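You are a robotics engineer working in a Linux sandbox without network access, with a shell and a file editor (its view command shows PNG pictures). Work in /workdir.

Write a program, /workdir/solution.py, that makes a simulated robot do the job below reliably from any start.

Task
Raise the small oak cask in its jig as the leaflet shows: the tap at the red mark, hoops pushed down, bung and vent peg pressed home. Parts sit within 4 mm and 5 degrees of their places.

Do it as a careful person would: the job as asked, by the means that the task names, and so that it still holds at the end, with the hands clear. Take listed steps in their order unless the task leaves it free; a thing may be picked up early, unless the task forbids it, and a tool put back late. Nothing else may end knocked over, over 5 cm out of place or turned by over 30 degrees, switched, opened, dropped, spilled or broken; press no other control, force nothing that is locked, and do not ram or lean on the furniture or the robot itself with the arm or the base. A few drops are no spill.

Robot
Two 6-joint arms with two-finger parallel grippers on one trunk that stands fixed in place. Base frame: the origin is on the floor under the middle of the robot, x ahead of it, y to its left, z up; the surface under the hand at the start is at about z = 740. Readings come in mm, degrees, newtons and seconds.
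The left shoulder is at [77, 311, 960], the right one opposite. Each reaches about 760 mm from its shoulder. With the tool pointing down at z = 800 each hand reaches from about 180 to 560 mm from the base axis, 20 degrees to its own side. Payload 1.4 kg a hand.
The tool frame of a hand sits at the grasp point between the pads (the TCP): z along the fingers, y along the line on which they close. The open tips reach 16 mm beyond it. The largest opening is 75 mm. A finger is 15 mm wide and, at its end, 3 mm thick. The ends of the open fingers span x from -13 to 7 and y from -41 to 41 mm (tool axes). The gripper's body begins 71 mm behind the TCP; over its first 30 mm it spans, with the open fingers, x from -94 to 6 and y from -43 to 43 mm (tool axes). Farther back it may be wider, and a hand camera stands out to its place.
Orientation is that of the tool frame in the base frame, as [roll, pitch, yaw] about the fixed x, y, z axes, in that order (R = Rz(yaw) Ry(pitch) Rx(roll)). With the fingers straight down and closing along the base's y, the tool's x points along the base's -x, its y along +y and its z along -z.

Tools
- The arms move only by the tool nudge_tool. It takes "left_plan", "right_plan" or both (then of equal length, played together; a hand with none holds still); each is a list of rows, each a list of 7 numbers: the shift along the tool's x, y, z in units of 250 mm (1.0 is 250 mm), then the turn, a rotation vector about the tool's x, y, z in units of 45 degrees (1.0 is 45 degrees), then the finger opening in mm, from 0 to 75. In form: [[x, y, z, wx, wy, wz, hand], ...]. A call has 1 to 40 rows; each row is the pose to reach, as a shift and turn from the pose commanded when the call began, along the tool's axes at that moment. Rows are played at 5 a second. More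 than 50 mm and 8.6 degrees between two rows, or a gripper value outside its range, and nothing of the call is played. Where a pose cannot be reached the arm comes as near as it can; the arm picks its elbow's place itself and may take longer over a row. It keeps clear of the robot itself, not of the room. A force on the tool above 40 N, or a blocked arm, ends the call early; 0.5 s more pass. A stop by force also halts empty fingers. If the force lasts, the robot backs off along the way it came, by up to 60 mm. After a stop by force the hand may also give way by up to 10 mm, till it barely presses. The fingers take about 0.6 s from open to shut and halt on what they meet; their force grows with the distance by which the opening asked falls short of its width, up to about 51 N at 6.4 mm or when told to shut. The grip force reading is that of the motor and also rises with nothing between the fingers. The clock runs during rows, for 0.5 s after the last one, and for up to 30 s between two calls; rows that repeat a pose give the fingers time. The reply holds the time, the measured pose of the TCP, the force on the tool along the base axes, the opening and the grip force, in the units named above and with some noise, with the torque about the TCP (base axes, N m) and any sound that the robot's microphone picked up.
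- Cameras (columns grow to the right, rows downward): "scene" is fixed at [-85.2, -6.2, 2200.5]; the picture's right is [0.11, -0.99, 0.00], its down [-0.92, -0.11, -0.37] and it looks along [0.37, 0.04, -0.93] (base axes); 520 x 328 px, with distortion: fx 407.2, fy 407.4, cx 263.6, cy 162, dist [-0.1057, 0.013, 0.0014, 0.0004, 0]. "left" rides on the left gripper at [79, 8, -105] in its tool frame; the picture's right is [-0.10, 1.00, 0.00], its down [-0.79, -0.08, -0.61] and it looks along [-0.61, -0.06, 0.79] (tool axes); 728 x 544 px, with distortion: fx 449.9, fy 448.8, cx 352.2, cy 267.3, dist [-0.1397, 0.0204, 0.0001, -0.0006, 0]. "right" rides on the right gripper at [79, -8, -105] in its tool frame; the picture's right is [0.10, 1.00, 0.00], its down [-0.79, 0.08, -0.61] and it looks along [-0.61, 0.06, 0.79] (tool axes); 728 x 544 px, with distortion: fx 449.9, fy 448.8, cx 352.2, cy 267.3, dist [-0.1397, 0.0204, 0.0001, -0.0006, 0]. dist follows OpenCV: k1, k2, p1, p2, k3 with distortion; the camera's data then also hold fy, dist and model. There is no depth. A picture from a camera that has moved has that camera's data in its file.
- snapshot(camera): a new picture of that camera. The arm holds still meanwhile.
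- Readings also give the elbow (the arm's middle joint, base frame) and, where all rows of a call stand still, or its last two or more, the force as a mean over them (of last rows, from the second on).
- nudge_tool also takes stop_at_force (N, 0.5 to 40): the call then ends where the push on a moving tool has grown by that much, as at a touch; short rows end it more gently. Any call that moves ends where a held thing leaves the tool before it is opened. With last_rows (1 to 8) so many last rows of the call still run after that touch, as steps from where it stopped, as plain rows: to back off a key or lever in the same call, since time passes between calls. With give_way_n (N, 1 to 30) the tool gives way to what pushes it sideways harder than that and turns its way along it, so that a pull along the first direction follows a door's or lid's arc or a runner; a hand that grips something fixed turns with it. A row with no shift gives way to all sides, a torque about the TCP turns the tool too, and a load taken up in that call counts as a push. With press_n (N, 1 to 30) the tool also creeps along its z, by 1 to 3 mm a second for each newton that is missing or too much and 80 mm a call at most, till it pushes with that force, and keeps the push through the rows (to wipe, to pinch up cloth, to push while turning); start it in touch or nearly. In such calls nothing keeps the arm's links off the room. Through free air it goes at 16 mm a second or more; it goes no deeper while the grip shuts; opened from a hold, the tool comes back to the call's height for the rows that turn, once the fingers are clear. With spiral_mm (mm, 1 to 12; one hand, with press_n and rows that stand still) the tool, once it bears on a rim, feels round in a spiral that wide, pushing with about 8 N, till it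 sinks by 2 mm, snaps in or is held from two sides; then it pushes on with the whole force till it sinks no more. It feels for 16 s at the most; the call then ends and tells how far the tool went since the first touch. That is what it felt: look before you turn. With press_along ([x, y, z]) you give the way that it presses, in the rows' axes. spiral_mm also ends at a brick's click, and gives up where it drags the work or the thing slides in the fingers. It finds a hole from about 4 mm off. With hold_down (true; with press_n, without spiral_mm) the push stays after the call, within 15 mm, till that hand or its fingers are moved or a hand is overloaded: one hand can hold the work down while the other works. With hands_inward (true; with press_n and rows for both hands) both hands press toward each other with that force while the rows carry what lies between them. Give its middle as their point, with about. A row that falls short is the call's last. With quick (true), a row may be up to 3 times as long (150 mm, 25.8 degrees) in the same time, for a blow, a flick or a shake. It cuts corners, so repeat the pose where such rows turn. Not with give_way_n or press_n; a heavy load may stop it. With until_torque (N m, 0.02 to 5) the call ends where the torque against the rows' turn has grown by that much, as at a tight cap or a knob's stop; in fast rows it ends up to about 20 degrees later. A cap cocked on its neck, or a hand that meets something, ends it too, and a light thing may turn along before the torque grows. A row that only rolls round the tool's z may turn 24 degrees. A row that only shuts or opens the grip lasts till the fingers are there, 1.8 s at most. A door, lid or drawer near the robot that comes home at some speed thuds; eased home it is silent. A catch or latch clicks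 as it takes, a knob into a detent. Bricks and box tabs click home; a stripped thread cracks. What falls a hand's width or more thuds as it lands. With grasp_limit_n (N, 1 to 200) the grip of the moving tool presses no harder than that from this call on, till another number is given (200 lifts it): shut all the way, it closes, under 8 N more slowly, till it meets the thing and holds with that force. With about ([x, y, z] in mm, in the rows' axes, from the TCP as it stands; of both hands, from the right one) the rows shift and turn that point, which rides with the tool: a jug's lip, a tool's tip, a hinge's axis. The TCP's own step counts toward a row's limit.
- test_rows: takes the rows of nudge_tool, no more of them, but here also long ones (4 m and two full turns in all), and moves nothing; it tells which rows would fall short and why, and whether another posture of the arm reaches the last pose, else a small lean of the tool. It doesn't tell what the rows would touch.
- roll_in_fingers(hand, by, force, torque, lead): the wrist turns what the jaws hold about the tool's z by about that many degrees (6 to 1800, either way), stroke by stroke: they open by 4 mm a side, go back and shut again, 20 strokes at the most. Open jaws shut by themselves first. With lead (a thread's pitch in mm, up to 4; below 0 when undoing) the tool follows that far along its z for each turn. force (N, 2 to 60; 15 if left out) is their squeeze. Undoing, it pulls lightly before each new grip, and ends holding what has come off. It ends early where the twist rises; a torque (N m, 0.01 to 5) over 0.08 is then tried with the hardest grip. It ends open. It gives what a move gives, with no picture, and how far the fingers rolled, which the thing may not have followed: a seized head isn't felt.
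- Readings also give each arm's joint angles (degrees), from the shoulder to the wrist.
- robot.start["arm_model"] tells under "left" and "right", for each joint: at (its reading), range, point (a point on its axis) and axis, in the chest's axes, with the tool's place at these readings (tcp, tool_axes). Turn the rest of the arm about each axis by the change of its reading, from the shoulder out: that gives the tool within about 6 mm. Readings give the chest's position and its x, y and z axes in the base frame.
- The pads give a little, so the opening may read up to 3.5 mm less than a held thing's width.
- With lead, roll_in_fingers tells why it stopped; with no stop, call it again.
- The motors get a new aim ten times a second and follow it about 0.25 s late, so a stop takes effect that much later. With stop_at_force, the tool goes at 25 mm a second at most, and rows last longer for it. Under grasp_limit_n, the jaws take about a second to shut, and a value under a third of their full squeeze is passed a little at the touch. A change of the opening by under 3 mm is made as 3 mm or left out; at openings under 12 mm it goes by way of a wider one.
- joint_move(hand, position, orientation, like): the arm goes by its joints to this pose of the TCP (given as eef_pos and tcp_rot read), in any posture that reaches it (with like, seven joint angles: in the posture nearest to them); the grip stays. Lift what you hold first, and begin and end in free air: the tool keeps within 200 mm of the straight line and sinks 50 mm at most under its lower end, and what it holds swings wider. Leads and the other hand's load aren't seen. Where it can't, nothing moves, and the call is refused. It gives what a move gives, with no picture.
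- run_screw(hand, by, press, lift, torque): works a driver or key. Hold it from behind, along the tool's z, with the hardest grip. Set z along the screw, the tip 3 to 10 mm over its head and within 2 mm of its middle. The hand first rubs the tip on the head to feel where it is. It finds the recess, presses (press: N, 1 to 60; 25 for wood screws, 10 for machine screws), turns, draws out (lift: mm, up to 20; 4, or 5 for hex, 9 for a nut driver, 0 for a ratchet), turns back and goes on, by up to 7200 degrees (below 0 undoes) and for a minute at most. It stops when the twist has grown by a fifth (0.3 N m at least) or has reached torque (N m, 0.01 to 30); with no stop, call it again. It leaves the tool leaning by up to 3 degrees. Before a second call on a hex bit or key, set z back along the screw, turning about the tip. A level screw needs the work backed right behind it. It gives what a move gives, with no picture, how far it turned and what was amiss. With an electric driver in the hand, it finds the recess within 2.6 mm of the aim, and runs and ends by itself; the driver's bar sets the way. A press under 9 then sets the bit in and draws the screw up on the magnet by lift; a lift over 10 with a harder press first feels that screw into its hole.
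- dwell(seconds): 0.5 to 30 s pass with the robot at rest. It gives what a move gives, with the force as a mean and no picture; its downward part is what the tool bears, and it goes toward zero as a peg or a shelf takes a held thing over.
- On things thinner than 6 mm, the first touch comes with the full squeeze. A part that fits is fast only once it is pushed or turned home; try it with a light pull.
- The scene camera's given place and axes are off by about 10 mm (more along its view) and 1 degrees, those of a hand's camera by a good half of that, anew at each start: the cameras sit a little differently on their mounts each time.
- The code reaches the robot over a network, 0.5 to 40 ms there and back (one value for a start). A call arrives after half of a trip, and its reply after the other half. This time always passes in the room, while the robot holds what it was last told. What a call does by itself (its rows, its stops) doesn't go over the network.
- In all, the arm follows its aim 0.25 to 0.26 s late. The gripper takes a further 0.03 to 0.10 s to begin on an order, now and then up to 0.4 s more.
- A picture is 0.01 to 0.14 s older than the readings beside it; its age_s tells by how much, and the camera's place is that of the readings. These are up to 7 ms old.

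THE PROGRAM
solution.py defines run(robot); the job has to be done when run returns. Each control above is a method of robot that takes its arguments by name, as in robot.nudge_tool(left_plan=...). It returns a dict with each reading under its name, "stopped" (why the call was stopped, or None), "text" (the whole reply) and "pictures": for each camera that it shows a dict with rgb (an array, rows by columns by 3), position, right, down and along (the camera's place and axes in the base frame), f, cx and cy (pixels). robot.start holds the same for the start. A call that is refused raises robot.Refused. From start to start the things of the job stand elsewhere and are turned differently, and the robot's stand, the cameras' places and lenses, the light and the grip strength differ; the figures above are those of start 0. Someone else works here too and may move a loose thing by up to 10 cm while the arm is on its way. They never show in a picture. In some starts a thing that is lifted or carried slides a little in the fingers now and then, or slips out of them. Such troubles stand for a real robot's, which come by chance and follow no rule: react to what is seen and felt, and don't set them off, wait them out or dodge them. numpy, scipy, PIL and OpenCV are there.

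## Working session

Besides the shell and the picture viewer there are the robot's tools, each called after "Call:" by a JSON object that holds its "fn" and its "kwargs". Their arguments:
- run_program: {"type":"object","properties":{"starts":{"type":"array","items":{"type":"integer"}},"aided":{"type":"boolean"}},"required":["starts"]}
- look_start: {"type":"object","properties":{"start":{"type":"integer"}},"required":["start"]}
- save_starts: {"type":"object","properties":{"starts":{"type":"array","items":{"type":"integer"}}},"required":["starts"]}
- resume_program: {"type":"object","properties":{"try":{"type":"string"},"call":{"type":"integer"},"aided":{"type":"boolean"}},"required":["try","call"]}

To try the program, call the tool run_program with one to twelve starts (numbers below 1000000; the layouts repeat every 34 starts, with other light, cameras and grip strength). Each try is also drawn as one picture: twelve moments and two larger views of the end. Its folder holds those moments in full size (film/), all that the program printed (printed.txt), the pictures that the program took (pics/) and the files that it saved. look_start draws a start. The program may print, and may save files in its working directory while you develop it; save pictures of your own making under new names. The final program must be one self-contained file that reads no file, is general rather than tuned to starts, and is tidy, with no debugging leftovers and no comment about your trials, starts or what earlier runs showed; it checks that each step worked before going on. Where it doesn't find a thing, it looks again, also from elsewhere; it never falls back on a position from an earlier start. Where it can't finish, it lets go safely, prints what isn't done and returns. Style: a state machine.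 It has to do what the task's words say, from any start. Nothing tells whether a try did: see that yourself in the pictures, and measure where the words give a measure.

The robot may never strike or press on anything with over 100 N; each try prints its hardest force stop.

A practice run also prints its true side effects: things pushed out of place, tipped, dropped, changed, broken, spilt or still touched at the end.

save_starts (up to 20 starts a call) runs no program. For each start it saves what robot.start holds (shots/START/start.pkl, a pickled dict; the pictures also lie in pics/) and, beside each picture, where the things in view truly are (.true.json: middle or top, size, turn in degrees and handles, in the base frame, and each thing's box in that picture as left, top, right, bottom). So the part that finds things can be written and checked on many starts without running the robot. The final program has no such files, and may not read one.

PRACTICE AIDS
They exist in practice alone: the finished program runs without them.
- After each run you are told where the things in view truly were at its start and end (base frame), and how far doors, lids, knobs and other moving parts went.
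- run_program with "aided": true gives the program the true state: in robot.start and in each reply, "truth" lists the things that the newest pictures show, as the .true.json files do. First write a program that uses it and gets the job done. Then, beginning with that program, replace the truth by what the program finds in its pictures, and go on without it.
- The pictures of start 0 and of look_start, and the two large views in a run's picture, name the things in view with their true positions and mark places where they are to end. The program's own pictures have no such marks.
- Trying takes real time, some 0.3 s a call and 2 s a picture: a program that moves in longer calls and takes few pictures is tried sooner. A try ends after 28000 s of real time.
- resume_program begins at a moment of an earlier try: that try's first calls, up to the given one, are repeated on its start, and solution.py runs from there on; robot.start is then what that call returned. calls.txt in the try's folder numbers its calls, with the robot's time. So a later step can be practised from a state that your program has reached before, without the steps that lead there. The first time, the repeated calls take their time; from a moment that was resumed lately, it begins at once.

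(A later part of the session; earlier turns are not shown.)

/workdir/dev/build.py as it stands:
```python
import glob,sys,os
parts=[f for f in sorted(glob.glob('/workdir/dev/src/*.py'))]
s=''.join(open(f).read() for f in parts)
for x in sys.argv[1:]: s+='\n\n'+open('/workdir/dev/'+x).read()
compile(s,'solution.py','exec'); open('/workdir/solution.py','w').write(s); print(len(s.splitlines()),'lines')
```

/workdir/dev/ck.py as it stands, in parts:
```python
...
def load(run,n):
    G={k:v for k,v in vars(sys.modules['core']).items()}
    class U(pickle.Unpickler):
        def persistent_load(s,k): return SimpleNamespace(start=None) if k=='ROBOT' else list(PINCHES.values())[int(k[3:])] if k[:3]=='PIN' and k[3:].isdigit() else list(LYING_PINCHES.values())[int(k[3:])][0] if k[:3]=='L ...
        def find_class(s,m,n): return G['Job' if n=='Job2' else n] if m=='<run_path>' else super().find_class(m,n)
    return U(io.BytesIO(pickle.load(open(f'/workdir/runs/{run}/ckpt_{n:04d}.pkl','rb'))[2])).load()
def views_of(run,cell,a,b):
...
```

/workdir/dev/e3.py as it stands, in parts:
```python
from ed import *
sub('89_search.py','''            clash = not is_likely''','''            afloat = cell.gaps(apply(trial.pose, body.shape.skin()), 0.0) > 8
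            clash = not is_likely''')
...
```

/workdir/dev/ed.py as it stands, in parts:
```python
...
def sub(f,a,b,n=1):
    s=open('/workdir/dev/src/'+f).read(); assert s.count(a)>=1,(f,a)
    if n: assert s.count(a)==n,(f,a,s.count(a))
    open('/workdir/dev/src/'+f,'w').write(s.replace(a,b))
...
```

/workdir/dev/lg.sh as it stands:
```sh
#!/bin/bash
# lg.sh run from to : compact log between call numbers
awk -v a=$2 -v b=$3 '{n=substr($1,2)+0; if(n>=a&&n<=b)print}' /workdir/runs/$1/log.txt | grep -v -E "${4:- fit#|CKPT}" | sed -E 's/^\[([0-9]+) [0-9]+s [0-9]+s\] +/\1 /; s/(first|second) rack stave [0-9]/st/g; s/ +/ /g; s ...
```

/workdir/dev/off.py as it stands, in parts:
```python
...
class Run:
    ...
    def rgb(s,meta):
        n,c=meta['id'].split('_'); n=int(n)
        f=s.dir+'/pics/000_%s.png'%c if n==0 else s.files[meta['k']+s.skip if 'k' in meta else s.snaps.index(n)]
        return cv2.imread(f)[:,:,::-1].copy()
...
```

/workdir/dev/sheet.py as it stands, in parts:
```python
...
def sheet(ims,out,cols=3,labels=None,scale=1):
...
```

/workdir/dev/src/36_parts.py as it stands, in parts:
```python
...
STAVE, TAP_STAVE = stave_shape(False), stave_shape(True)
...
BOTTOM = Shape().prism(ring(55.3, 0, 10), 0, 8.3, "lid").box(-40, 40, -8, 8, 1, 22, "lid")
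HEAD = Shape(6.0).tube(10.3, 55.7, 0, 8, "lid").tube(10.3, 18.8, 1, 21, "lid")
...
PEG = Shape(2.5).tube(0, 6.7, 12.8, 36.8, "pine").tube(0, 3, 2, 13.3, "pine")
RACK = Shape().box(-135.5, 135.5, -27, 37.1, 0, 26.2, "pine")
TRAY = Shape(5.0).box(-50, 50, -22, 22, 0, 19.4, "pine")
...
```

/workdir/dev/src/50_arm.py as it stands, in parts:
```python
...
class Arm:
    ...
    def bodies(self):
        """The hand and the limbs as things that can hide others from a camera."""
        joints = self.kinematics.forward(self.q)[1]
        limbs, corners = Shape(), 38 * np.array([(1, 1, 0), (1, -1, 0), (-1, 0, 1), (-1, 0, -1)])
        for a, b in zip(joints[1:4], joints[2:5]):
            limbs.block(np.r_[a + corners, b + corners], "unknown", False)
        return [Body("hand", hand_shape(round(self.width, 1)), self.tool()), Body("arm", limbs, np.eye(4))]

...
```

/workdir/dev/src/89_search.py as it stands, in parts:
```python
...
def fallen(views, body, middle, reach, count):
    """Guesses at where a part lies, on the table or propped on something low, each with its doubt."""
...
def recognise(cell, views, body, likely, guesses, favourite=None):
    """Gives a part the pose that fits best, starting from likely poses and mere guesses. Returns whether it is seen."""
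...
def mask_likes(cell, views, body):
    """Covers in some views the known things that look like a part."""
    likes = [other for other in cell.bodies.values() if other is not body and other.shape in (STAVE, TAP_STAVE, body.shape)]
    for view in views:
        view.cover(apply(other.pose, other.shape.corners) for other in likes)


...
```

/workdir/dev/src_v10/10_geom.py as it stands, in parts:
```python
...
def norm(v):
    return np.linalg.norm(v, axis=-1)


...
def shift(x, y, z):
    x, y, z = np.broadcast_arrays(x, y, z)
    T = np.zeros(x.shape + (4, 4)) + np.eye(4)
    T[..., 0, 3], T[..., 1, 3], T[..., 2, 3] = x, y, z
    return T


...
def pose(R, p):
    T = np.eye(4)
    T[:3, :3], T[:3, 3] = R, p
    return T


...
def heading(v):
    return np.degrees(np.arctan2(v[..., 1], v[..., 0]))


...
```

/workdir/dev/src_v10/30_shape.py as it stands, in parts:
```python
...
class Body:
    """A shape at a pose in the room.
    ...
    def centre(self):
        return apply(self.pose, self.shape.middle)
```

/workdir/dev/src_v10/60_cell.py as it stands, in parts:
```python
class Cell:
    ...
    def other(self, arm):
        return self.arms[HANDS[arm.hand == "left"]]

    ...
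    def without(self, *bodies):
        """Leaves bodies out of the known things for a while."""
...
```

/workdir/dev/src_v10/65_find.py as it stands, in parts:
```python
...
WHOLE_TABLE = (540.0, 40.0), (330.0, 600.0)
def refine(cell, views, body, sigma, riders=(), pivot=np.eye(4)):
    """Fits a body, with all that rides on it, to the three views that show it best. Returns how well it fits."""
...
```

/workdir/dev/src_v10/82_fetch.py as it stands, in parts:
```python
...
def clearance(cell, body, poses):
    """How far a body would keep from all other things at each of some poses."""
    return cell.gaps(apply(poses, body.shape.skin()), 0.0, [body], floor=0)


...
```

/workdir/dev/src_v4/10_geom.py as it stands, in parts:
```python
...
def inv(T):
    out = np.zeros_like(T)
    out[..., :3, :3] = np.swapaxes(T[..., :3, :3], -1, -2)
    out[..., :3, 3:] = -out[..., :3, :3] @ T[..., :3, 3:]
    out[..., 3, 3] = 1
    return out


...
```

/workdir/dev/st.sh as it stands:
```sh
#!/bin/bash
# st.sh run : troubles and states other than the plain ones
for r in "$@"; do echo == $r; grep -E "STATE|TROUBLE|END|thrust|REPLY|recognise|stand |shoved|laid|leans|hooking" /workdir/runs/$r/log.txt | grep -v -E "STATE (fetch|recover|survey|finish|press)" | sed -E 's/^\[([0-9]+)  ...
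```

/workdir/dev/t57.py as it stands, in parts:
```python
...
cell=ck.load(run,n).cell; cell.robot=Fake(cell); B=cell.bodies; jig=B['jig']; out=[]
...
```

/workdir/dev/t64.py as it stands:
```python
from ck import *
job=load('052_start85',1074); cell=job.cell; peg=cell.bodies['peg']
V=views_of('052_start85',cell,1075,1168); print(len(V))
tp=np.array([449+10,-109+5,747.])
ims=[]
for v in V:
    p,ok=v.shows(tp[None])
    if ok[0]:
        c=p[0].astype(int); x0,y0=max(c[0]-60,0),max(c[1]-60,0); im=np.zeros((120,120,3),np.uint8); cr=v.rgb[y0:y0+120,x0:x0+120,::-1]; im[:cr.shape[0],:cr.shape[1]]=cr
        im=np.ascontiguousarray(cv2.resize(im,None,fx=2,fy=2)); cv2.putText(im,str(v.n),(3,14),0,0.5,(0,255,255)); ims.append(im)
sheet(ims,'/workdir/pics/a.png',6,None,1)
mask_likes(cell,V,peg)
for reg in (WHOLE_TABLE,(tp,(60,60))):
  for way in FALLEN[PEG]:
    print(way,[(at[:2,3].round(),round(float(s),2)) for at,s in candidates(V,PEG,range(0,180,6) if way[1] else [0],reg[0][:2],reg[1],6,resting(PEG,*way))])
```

View /workdir/pics/a.png

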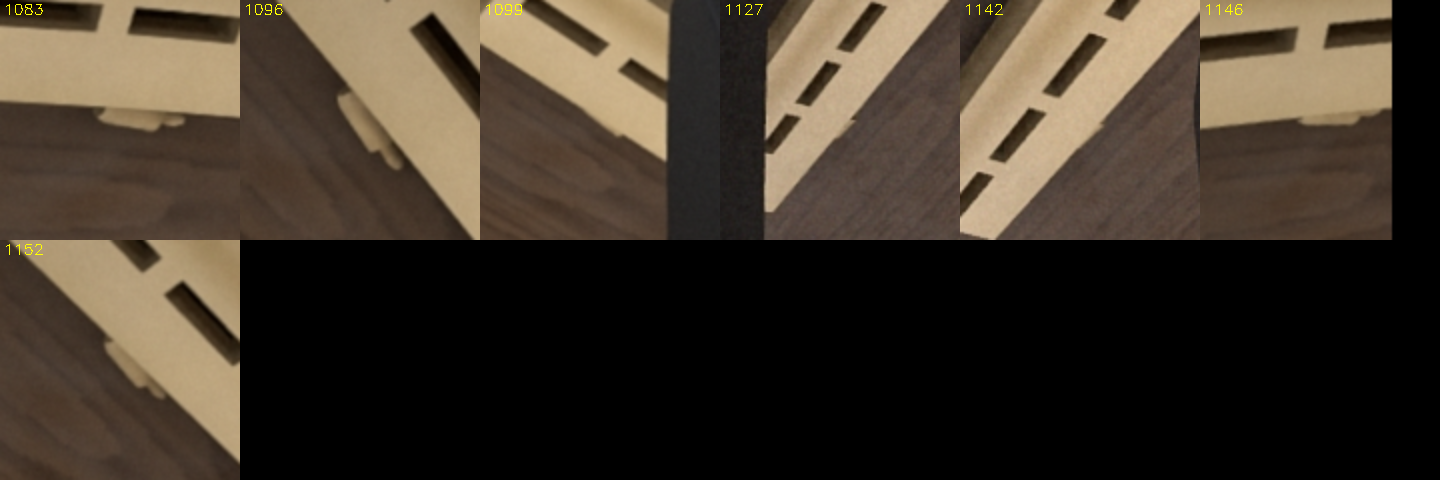

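```bash
cd /workdir/dev; cat > e4.py <<'E'
from ed import *
sub('89_search.py','''    likes = [other for other in cell.bodies.values() if other is not body and other.shape in (STAVE, TAP_STAVE, body.shape)]
''','''    shapes = STAVE, TAP_STAVE, body.shape, *(RACK, TRAY, BOTTOM, HEAD) * (body.shape is PEG)
    likes = [other for other in cell.bodies.values() if other is not body and other.shape in shapes]
''')
E
python e4.py; cat >> t64.py <<'E'
t=time.time(); G=fallen(V,peg,*WHOLE_TABLE,5); print(recognise(cell,V,peg,[],G),peg.centre(),peg.pose[:3,2],time.time()-t)
for at,s in G:
    if norm(at[:2,3]-tp[:2])<40:
        with cell.without(peg):
            tr=Body('peg',PEG,at); r=refine(cell,V,tr,s,pivot=inv(at)@shift(*tr.centre())); print(tr.centre(),tr.pose[:3,2],vars(r),clearance(cell,tr,tr.pose[None]))
E
python t64.py
```

```text
27
(0, 0) [(array([795., 162.]), 0.57), (array([798., 200.]), 0.54), (array([802., 305.]), 0.47), (array([815., 300.]), 0.45), (array([802., 258.]), 0.44), (array([792., 298.]), 0.43)]
(0, 90) [(array([803., 300.]), 0.42), (array([796., 194.]), 0.42), (array([390.,  -3.]), 0.41), (array([385., -16.]), 0.4), (array([ 390., -111.]), 0.39), (array([390., -48.]), 0.38)]
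(0, 0) [(array([ 404., -159.]), 0.35), (array([ 404., -146.]), 0.35), (array([ 404., -134.]), 0.35), (array([ 404., -122.]), 0.35), (array([ 404., -109.]), 0.35), (array([404., -96.]), 0.35)]
(0, 90) [(array([456., -80.]), 0.36), (array([462., -94.]), 0.35), (array([446., -68.]), 0.35), (array([ 436., -154.]), 0.35), (array([ 436., -142.]), 0.35), (array([ 436., -129.]), 0.35)]
False [ 539.78 -370.27  756.34] [0.49 0.86 0.14] 4.52157735824585
```

```bash
cd /workdir/dev; python build.py dbg.py job.py; ls ../runs/052_start74/ckpt* ../runs/052_start61/ckpt* ../runs/052_start54/ckpt* | tr '\n' ' ' | sed 's#../runs/052_start##g; s#/ckpt_#:#g; s#.pkl##g'
```

```text
2971 lines
54:0061 54:0092 54:0121 54:0149 54:0164 54:0190 54:0221 54:0241 54:0272 54:0307 54:0367 54:0401 54:0440 54:0474 54:0507 54:0542 54:0573 54:0609 54:0645 54:0692 54:0767 54:0806 54:0845 54:0911 54:0950 54:0990 54:1032 54:1074 54:1114 61:0062 61:0091 61:0121 61:0135 61:0165 61:0180 61:0210 61:0244 61:0276 61:0312 61:0342 61:0373 61:0404 61:0448 61:0491 61:0530 61:0563 61:0606 61:0649 61:0735 61:0771 61:0810 61:0853 61:0921 61:1247 74:0061 74:0091 74:0121 74:0137 74:0172 74:0186 74:0220 74:0256 74:0275 74:0492 74:0509 74:0567 74:0602 74:0653 74:0696 74:0730 74:0762 74:0819 74:0878 74:0914 74:0958 74:0987 74:1029 74:1067 74:1136 74:1174 74:1240 74:1307 74:1374 74:1415 74:1457 
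```

Call:
{"fn": "resume_program", "kwargs": {"try": "052_start54", "call": 845, "aided": true}}

```text
start 54: the program ran to its end; ended at 2046 s after 86 calls; force stops 0; side effects: none; picture: runs/053_start54/film.png
truly, at the start (base frame, mm): tap stave middle [333.0, 3.0, 821.0], turned -60.0 degrees; oak stave middle [371.0, -35.0, 821.0], turned -60.0 degrees; oak stave middle [397.0, -80.0, 821.0], turned -60.0 degrees; oak stave middle [423.0, -125.0, 821.0], turned -60.0 degrees; oak stave middle [449.0, -170.0, 821.0], turned -60.0 degrees; oak stave middle [537.0, 423.0, 821.0], turned -117.0 degrees; oak stave middle [514.0, 377.0, 821.0], turned -117.0 degrees; oak stave middle [492.0, 330.0, 821.0], turned -117.0 degrees; oak stave middle [467.0, 284.0, 821.0], turned -117.0 degrees; oak stave middle [444.0, 237.0, 821.0], turned -117.0 degrees; iron hoop middle [686.0, 316.0, 750.0], turned -90.0 degrees; iron hoop middle [697.0, 489.0, 750.0], turned -77.0 degrees; copper hoop middle [694.0, -267.0, 748.0], turned -93.0 degrees; cask bottom middle [691.0, 66.0, 751.0], turned -100.0 degrees; cask head middle [660.0, -104.0, 750.0], turned -78.0 degrees; rubber bung middle [574.0, -392.0, 761.0], turned -84.0 degrees
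truly, at the end (base frame, mm): tap stave middle [465.0, 90.0, 830.0], turned -91.0 degrees; oak stave middle [601.0, 90.0, 830.0], turned 91.0 degrees; oak stave middle [521.0, 31.0, 830.0], turned -17.0 degrees; oak stave middle [590.0, 54.0, 830.0], turned 56.0 degrees; oak stave middle [559.0, 31.0, 830.0], turned 20.0 degrees; oak stave middle [559.0, 148.0, 830.0], turned 162.0 degrees; oak stave middle [589.0, 126.0, 830.0], turned 126.0 degrees; oak stave middle [521.0, 148.0, 830.0], turned -163.0 degrees; oak stave middle [490.0, 126.0, 830.0], turned -128.0 degrees; oak stave middle [490.0, 53.0, 830.0], turned -54.0 degrees; iron hoop middle [540.0, 90.0, 765.0], turned -119.0 degrees; iron hoop middle [540.0, 89.0, 895.0], turned -99.0 degrees; copper hoop middle [540.0, 89.0, 855.0], turned -52.0 degrees; cask head middle [539.0, 88.0, 903.0], turned -66.0 degrees; rubber bung middle [539.0, 88.0, 914.0], turned -48.0 degrees; vent peg middle [539.0, 88.0, 935.0], turned -40.0 degrees
END left 0 clock 2046.0
```

```bash
cd /workdir; dev/lg.sh 053_start54 860 940 'CKPT| fit#|steer|watch' 170
```

```text
861 locate bung 0.80/0.42/70 [-2.4 -0.5 206.4] [1.5 4.3] 40.00
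867 locate bung 0.86/0.45/73 [1.6 2.7 190.5] [-0.8 -0.8] 39.80
874 locate bung 0.82/0.52/69 [1.9 -0.1 176.7] [-0.6 -1.7] 39.80
876 bear [-0. -0. -0.8] -> [-0. -1.3 170.6] [0.1 0.] 40.00 w 28.90
877 bear [-0. -0. -4.] -> [-2.4 -2.3 168.1] [0.9 0.3] 40.30 w 28.90
878 thrust -15.00 (array([-3.4, -1.1, 166.]), array([0.4, 0.6]), 40.1) False [0.8 -0.4 0.3]
878 STATE press
879 shut 28.50
880 thrust -15.00 (array([0.4, -2.1, 164.5]), array([-0.4, 0.]), 40.1) False [-1.8 -0.2 1.4]
881 REPLY nudge_tool None ['heard: snap']
881 thrust -24.00 (array([-2.1, -3.7, 161.8]), array([0.5, 0.5]), 40.2) True [0.7 0.9 0.4]
886 DONE bung jig ('rubber bung', array([-0., -4., 0.]), -49.0, 2) 1111001000
886 STATE fetch peg right pinch lean 50 from None slot None
889 locate peg 0.72/0.77/22
892 locate peg 0.80/0.71/20
895 reached peg right lean 50 skew 0 err [-2.1 -1.2 1.1]
896 shut 12.50
898 picked peg right w 12.50 q [-9.1 40.8 85.9 0.6 -2.4 -4.3]
903 locate peg 0.92/0.45/71 [2.5 2.2 216.1] [-0.2 1.2] 49.90
908 locate peg 0.94/0.60/60 [0.9 -0.9 201.1] [-1. -1.] 50.10
915 locate peg 0.91/0.67/68 [-1. 0.5 196.8] [-0.1 -0.3] 50.00
919 bear [-0. -0. -0.8] -> [-0.7 -0.2 185.4] [0.2 0.1] 49.90 w 12.50
920 bear [-0. -0. -4.] -> [-1.7 -0.5 182.5] [0.6 0.2] 50.10 w 12.50
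921 thrust -15.00 (array([-1.7, 2.8, 180.6]), array([0.4, 0.2]), 50.2) False [1. 0.3 3.8]
921 STATE press
922 shut 12.50
923 thrust -15.00 (array([-0.1, 0.8, 178.9]), array([-0.1, -0.1]), 50.1) False [-1.3 -0.3 1.2]
924 REPLY nudge_tool None ['heard: snap']
924 thrust -24.00 (array([-0.7, -0.3, 175.1]), array([0.2, 0.1]), 50.3) True [-1.2 0. 0.6]
929 DONE peg jig None 0000000000
929 STATE finish
931 END []
```

```bash
cd /workdir; dev/st.sh 052_start76 | cut -c1-200 | head -40; for r in 72 86 71 80; do dev/st.sh 052_start$r | grep -E "==|TROUBLE|shoved|laid" | cut -c1-150; done
```

```text
== 052_start76
90 STATE arrange
90 shoved plan [6.3 35.5 0.] left lean 57.00 x [0.5 0.8 -0.2] ('cask bottom', ([13., 1., 0.]), -89.0, 0)
93 TROUBLE arrange 1 Trouble('the left arm cannot follow a straight way')
94 STATE search
108 recognise True 3 30 [730.2 22.2 750.4] tilt 0.27 z [-0. 0. 1.] x [-0. 1. -0.] ('cask bottom', ([12., 2., 1.]), -89.0, 0)
109 STATE arrange
109 shoved plan [3.8 21.7 0.] right lean 54.00 x [-0.1 1. 0.] ('cask bottom', ([12., 2., 1.]), -89.0, 0)
118 shoved to [734.1 43.9 750.4] ('cask bottom', ([13., 5., 1.]), -82.0, 0)
118 STATE search
132 recognise True 3 30 [735.7 48.4 751.2] tilt 0.37 z [-0. 0. 1.] x [-0.1 1. -0.] ('cask bottom', ([11., 1., -0.]), -82.0, 0)
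138 recognise True 5 10 [734.1 46.9 751.3] tilt 0.30 z [-0. 0. 1.] x [-0.1 1. -0.] ('cask bottom', ([13., 2., -0.]), -82.0, 0)
139 STATE arrange
139 shoved plan [-7.5 -20.7 0.] left lean 51.00 x [-0. -1. -0.] ('cask bottom', ([13., 2., -0.]), -82.0, 0)
149 shoved to [726.6 26.2 751.3] ('cask bottom', ([17., 3., -0.]), -82.0, 0)
149 STATE search
163 recognise True 3 30 [733.9 27.5 750.9] tilt 0.62 z [-0. 0. 1.] x [-0.1 1. -0.] ('cask bottom', ([10., 2., 0.]), -82.0, 0)
170 recognise True 5 10 [732. 27.9 751.] tilt 0.58 z [-0. 0. 1.] x [-0.1 1. -0.] ('cask bottom', ([12., 1., 0.]), -82.0, 0)
171 STATE arrange
171 shoved plan [7.5 20.7 0.] right lean 54.00 x [-0.1 1. 0.] ('cask bottom', ([12., 1., 0.]), -82.0, 0)
182 shoved to [739.5 48.6 751.] ('cask bottom', ([8., -2., 0.]), -82.0, 0)
182 STATE search
196 recognise True 3 30 [734.4 36.4 751.9] tilt 1.08 z [-0. 0. 1.] x [-0.1 1. -0.] ('cask bottom', ([14., 11., -1.]), -82.0, 0)
203 recognise True 5 10 [735.3 41.3 751.8] tilt 0.57 z [-0. 0. 1.] x [-0.1 1. -0.] ('cask bottom', ([13., 6., -1.]), -82.0, 0)
204 STATE arrange
204 shoved plan [7.5 20.7 0.] left lean 60.00 x [-0.2 -0.9 -0.4] ('cask bottom', ([13., 6., -1.]), -82.0, 0)
213 shoved to [742.8 62. 751.8] ('cask bottom', ([18., 9., -1.]), -82.0, 0)
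213 STATE search
227 recognise True 3 30 [752.6 77.3 750.8] tilt 0.36 z [-0. 0. 1.] x [-0.1 1. -0.] ('cask bottom', ([10., 1., 0.]), -87.0, 0)
233 recognise True 5 10 [750.6 75.6 751.2] tilt 0.29 z [-0. 0. 1.] x [-0.1 1. -0.] ('cask bottom', ([12., 2., -0.]), -87.0, 0)
234 STATE arrange
234 shoved plan [-3.8 -21.7 0.] left lean 54.00 x [0. -1. -0.] ('cask bottom', ([12., 2., -0.]), -87.0, 0)
243 shoved to [746.8 53.9 751.2] ('cask bottom', ([14., 0., -0.]), -83.0, 0)
243 STATE search
258 recognise True 3 30 [749.1 53.2 751.3] tilt 0.28 z [0. 0. 1.] x [-0.1 1. -0.] ('cask bottom', ([12., 1., -0.]), -83.0, 0)
264 recognise True 5 10 [749.4 51.5 751.5] tilt 0.41 z [-0. 0. 1.] x [-0.1 1. -0.] ('cask bottom', ([12., 2., -1.]), -83.0, 0)
265 STATE arrange
265 shoved plan [7.5 20.7 0.] left lean 60.00 x [-0.4 -0.8 -0.4] ('cask bottom', ([12., 2., -1.]), -83.0, 0)
274 shoved to [756.9 72.2 751.5] ('cask bottom', ([12., -1., -1.]), -83.0, 0)
274 STATE search
== 052_start72
91 shoved plan [-15.6 88.6 0.] left lean 57.00 x [0.3 0.9 -0.4] ('cask bottom', ([-7., 5., 0.]), -86.0, 0)
99 shoved to [702.4 174.3 750.7] ('cask bottom', ([26., -5., 0.]), -98.0, 0)
120 shoved plan [-30.8 84.6 0.] left lean 57.00 x [0.1 1. -0.2] ('cask bottom', ([-4., 7., -1.]), -98.0, 0)
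128 shoved to [701.3 246.3 751.7] ('cask bottom', ([31., -1., -1.]), -116.0, 0)
149 shoved plan [-77.9 45. 0.] left lean 51.00 x [-0. -1. -0.2] ('cask bottom', ([-4., 7., -1.]), -116.0, 0)
159 shoved to [658.4 282.8 752.1] ('cask bottom', ([-8., 1., -1.]), -108.0, 0)
665 laid down [330. -30. 748.3] ('copper hoop', ([2., 0., -0.]), 96.0, 0)
700 TROUBLE place 1 Trouble('the copper hoop has not gone over the staves')
861 TROUBLE fetch 1 Trouble('the fingers have missed the peg')
== 052_start86
86 shoved plan [0. 90. 0.] left lean 54.00 x [0.3 0.9 -0.4] ('cask bottom', ([-10., -2., 0.]), -91.0, 0)
94 shoved to [710.6 155.2 750.6] ('cask bottom', ([13., -13., 0.]), -98.0, 0)
115 shoved plan [-30.8 84.6 0.] left lean 57.00 x [0.4 0.9 -0.2] ('cask bottom', ([-9., -2., -1.]), -98.0, 0)
124 shoved to [701.8 228.6 751.7] ('cask bottom', ([9., -4., -1.]), -107.0, 0)
412 TROUBLE place 1 Trouble('the st has not gone into the groove')
738 TROUBLE place 1 Trouble('the copper hoop has not gone over the staves')
771 TROUBLE place 2 Trouble('the copper hoop has not gone over the staves')
775 TROUBLE place 3 Trouble('the copper hoop cannot be set down as it is held')
782 laid down [330. 90. 748.] ('copper hoop', ([-2., 2., 0.]), 7.0, 0)
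== 052_start71
== 052_start80
589 TROUBLE place 1 Trouble('the st has not gone into the groove')
682 TROUBLE place 2 Trouble('the st has not gone into the groove')
```

```bash
cd /workdir/dev; cat t57.py; python - <<'E'
from ck import *
job=load('052_start76',234); cell=job.cell
for b in cell.bodies.values():
    if 'stave' not in b.name: print(b.name,b.pose[:3,3].round(),round(float(heading(b.pose[:,0]))))
print(cell.leaflet.pose[:3,3],cell.leaflet.shape.corners.min(0),cell.leaflet.shape.corners.max(0))
V=views_of('052_start76',cell,215,233); sheet([gam(v.rgb[:,:,::-1].copy(),0.8) for v in V[:4]],'/workdir/pics/a.png',2,None,1)
E
```

```text
from fake import *
import fake, ck, t51
run,n=sys.argv[1],int(sys.argv[2])
cell=ck.load(run,n).cell; cell.robot=Fake(cell); B=cell.bodies; jig=B['jig']; out=[]
for a in cell.arms.values(): a.held=None; a.q=np.r_[18.0*(1 if a.hand=='left' else -1),a.FOLDED]; a.command=a.q.copy()
def home(n): b=B[n]; b.pose=jig.pose@shift(0,0,SEATS[n])@turn(2,90); b.stand=jig
home('first iron hoop'); home('bottom')
P=StavePlanner(cell)
for h in HANDS:
    w=np.array([a.hand==h for a,_,_ in P.ways]); print(h,'put',P.put[w].min(0)[:10].round(1),'take',P.take[w].min(0)[10:].round(1))
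try:
    while any(s.stand is not jig for s in cell.staves()):
        m=StavePlanner(cell).first_move(); m.body.pose=jig.pose@SLOTS[m.slot]; m.body.stand=jig; out.append('%s%d(%d)'%(m.arm.hand[0],m.slot,m.pinch.leans[np.abs(m.pinch.poses-m.grasp).sum((1,2)).argmin()]))
except Trouble as e: out.append('FAIL')
print(*out)
for k,s in enumerate(cell.staves()): s.pose=jig.pose@SLOTS[k]; s.stand=jig
for n in ('copper hoop','second iron hoop','head','bung','peg'):
    print(n,B[n].centre()); t51.arrange(cell,B[n]); home(n)
jig [575.  89. 740.] 0
first rack [454. 339. 740.] -94
second rack [ 443. -219.  740.] -58
first iron hoop [575.  89. 755.] -30
second iron hoop [761. 507. 740.] 0
copper hoop [ 737. -310.  740.] 0
bottom [751.  76. 740.] 93
head [ 715. -131.  740.] 0
tray [ 470. -423.  740.] -29
bung [ 447. -411.  747.] -29
peg [ 491. -435.  747.] -29
[818.92   0.   740.  ] [  0. -85. -20.] [200. 335. 330.]
```

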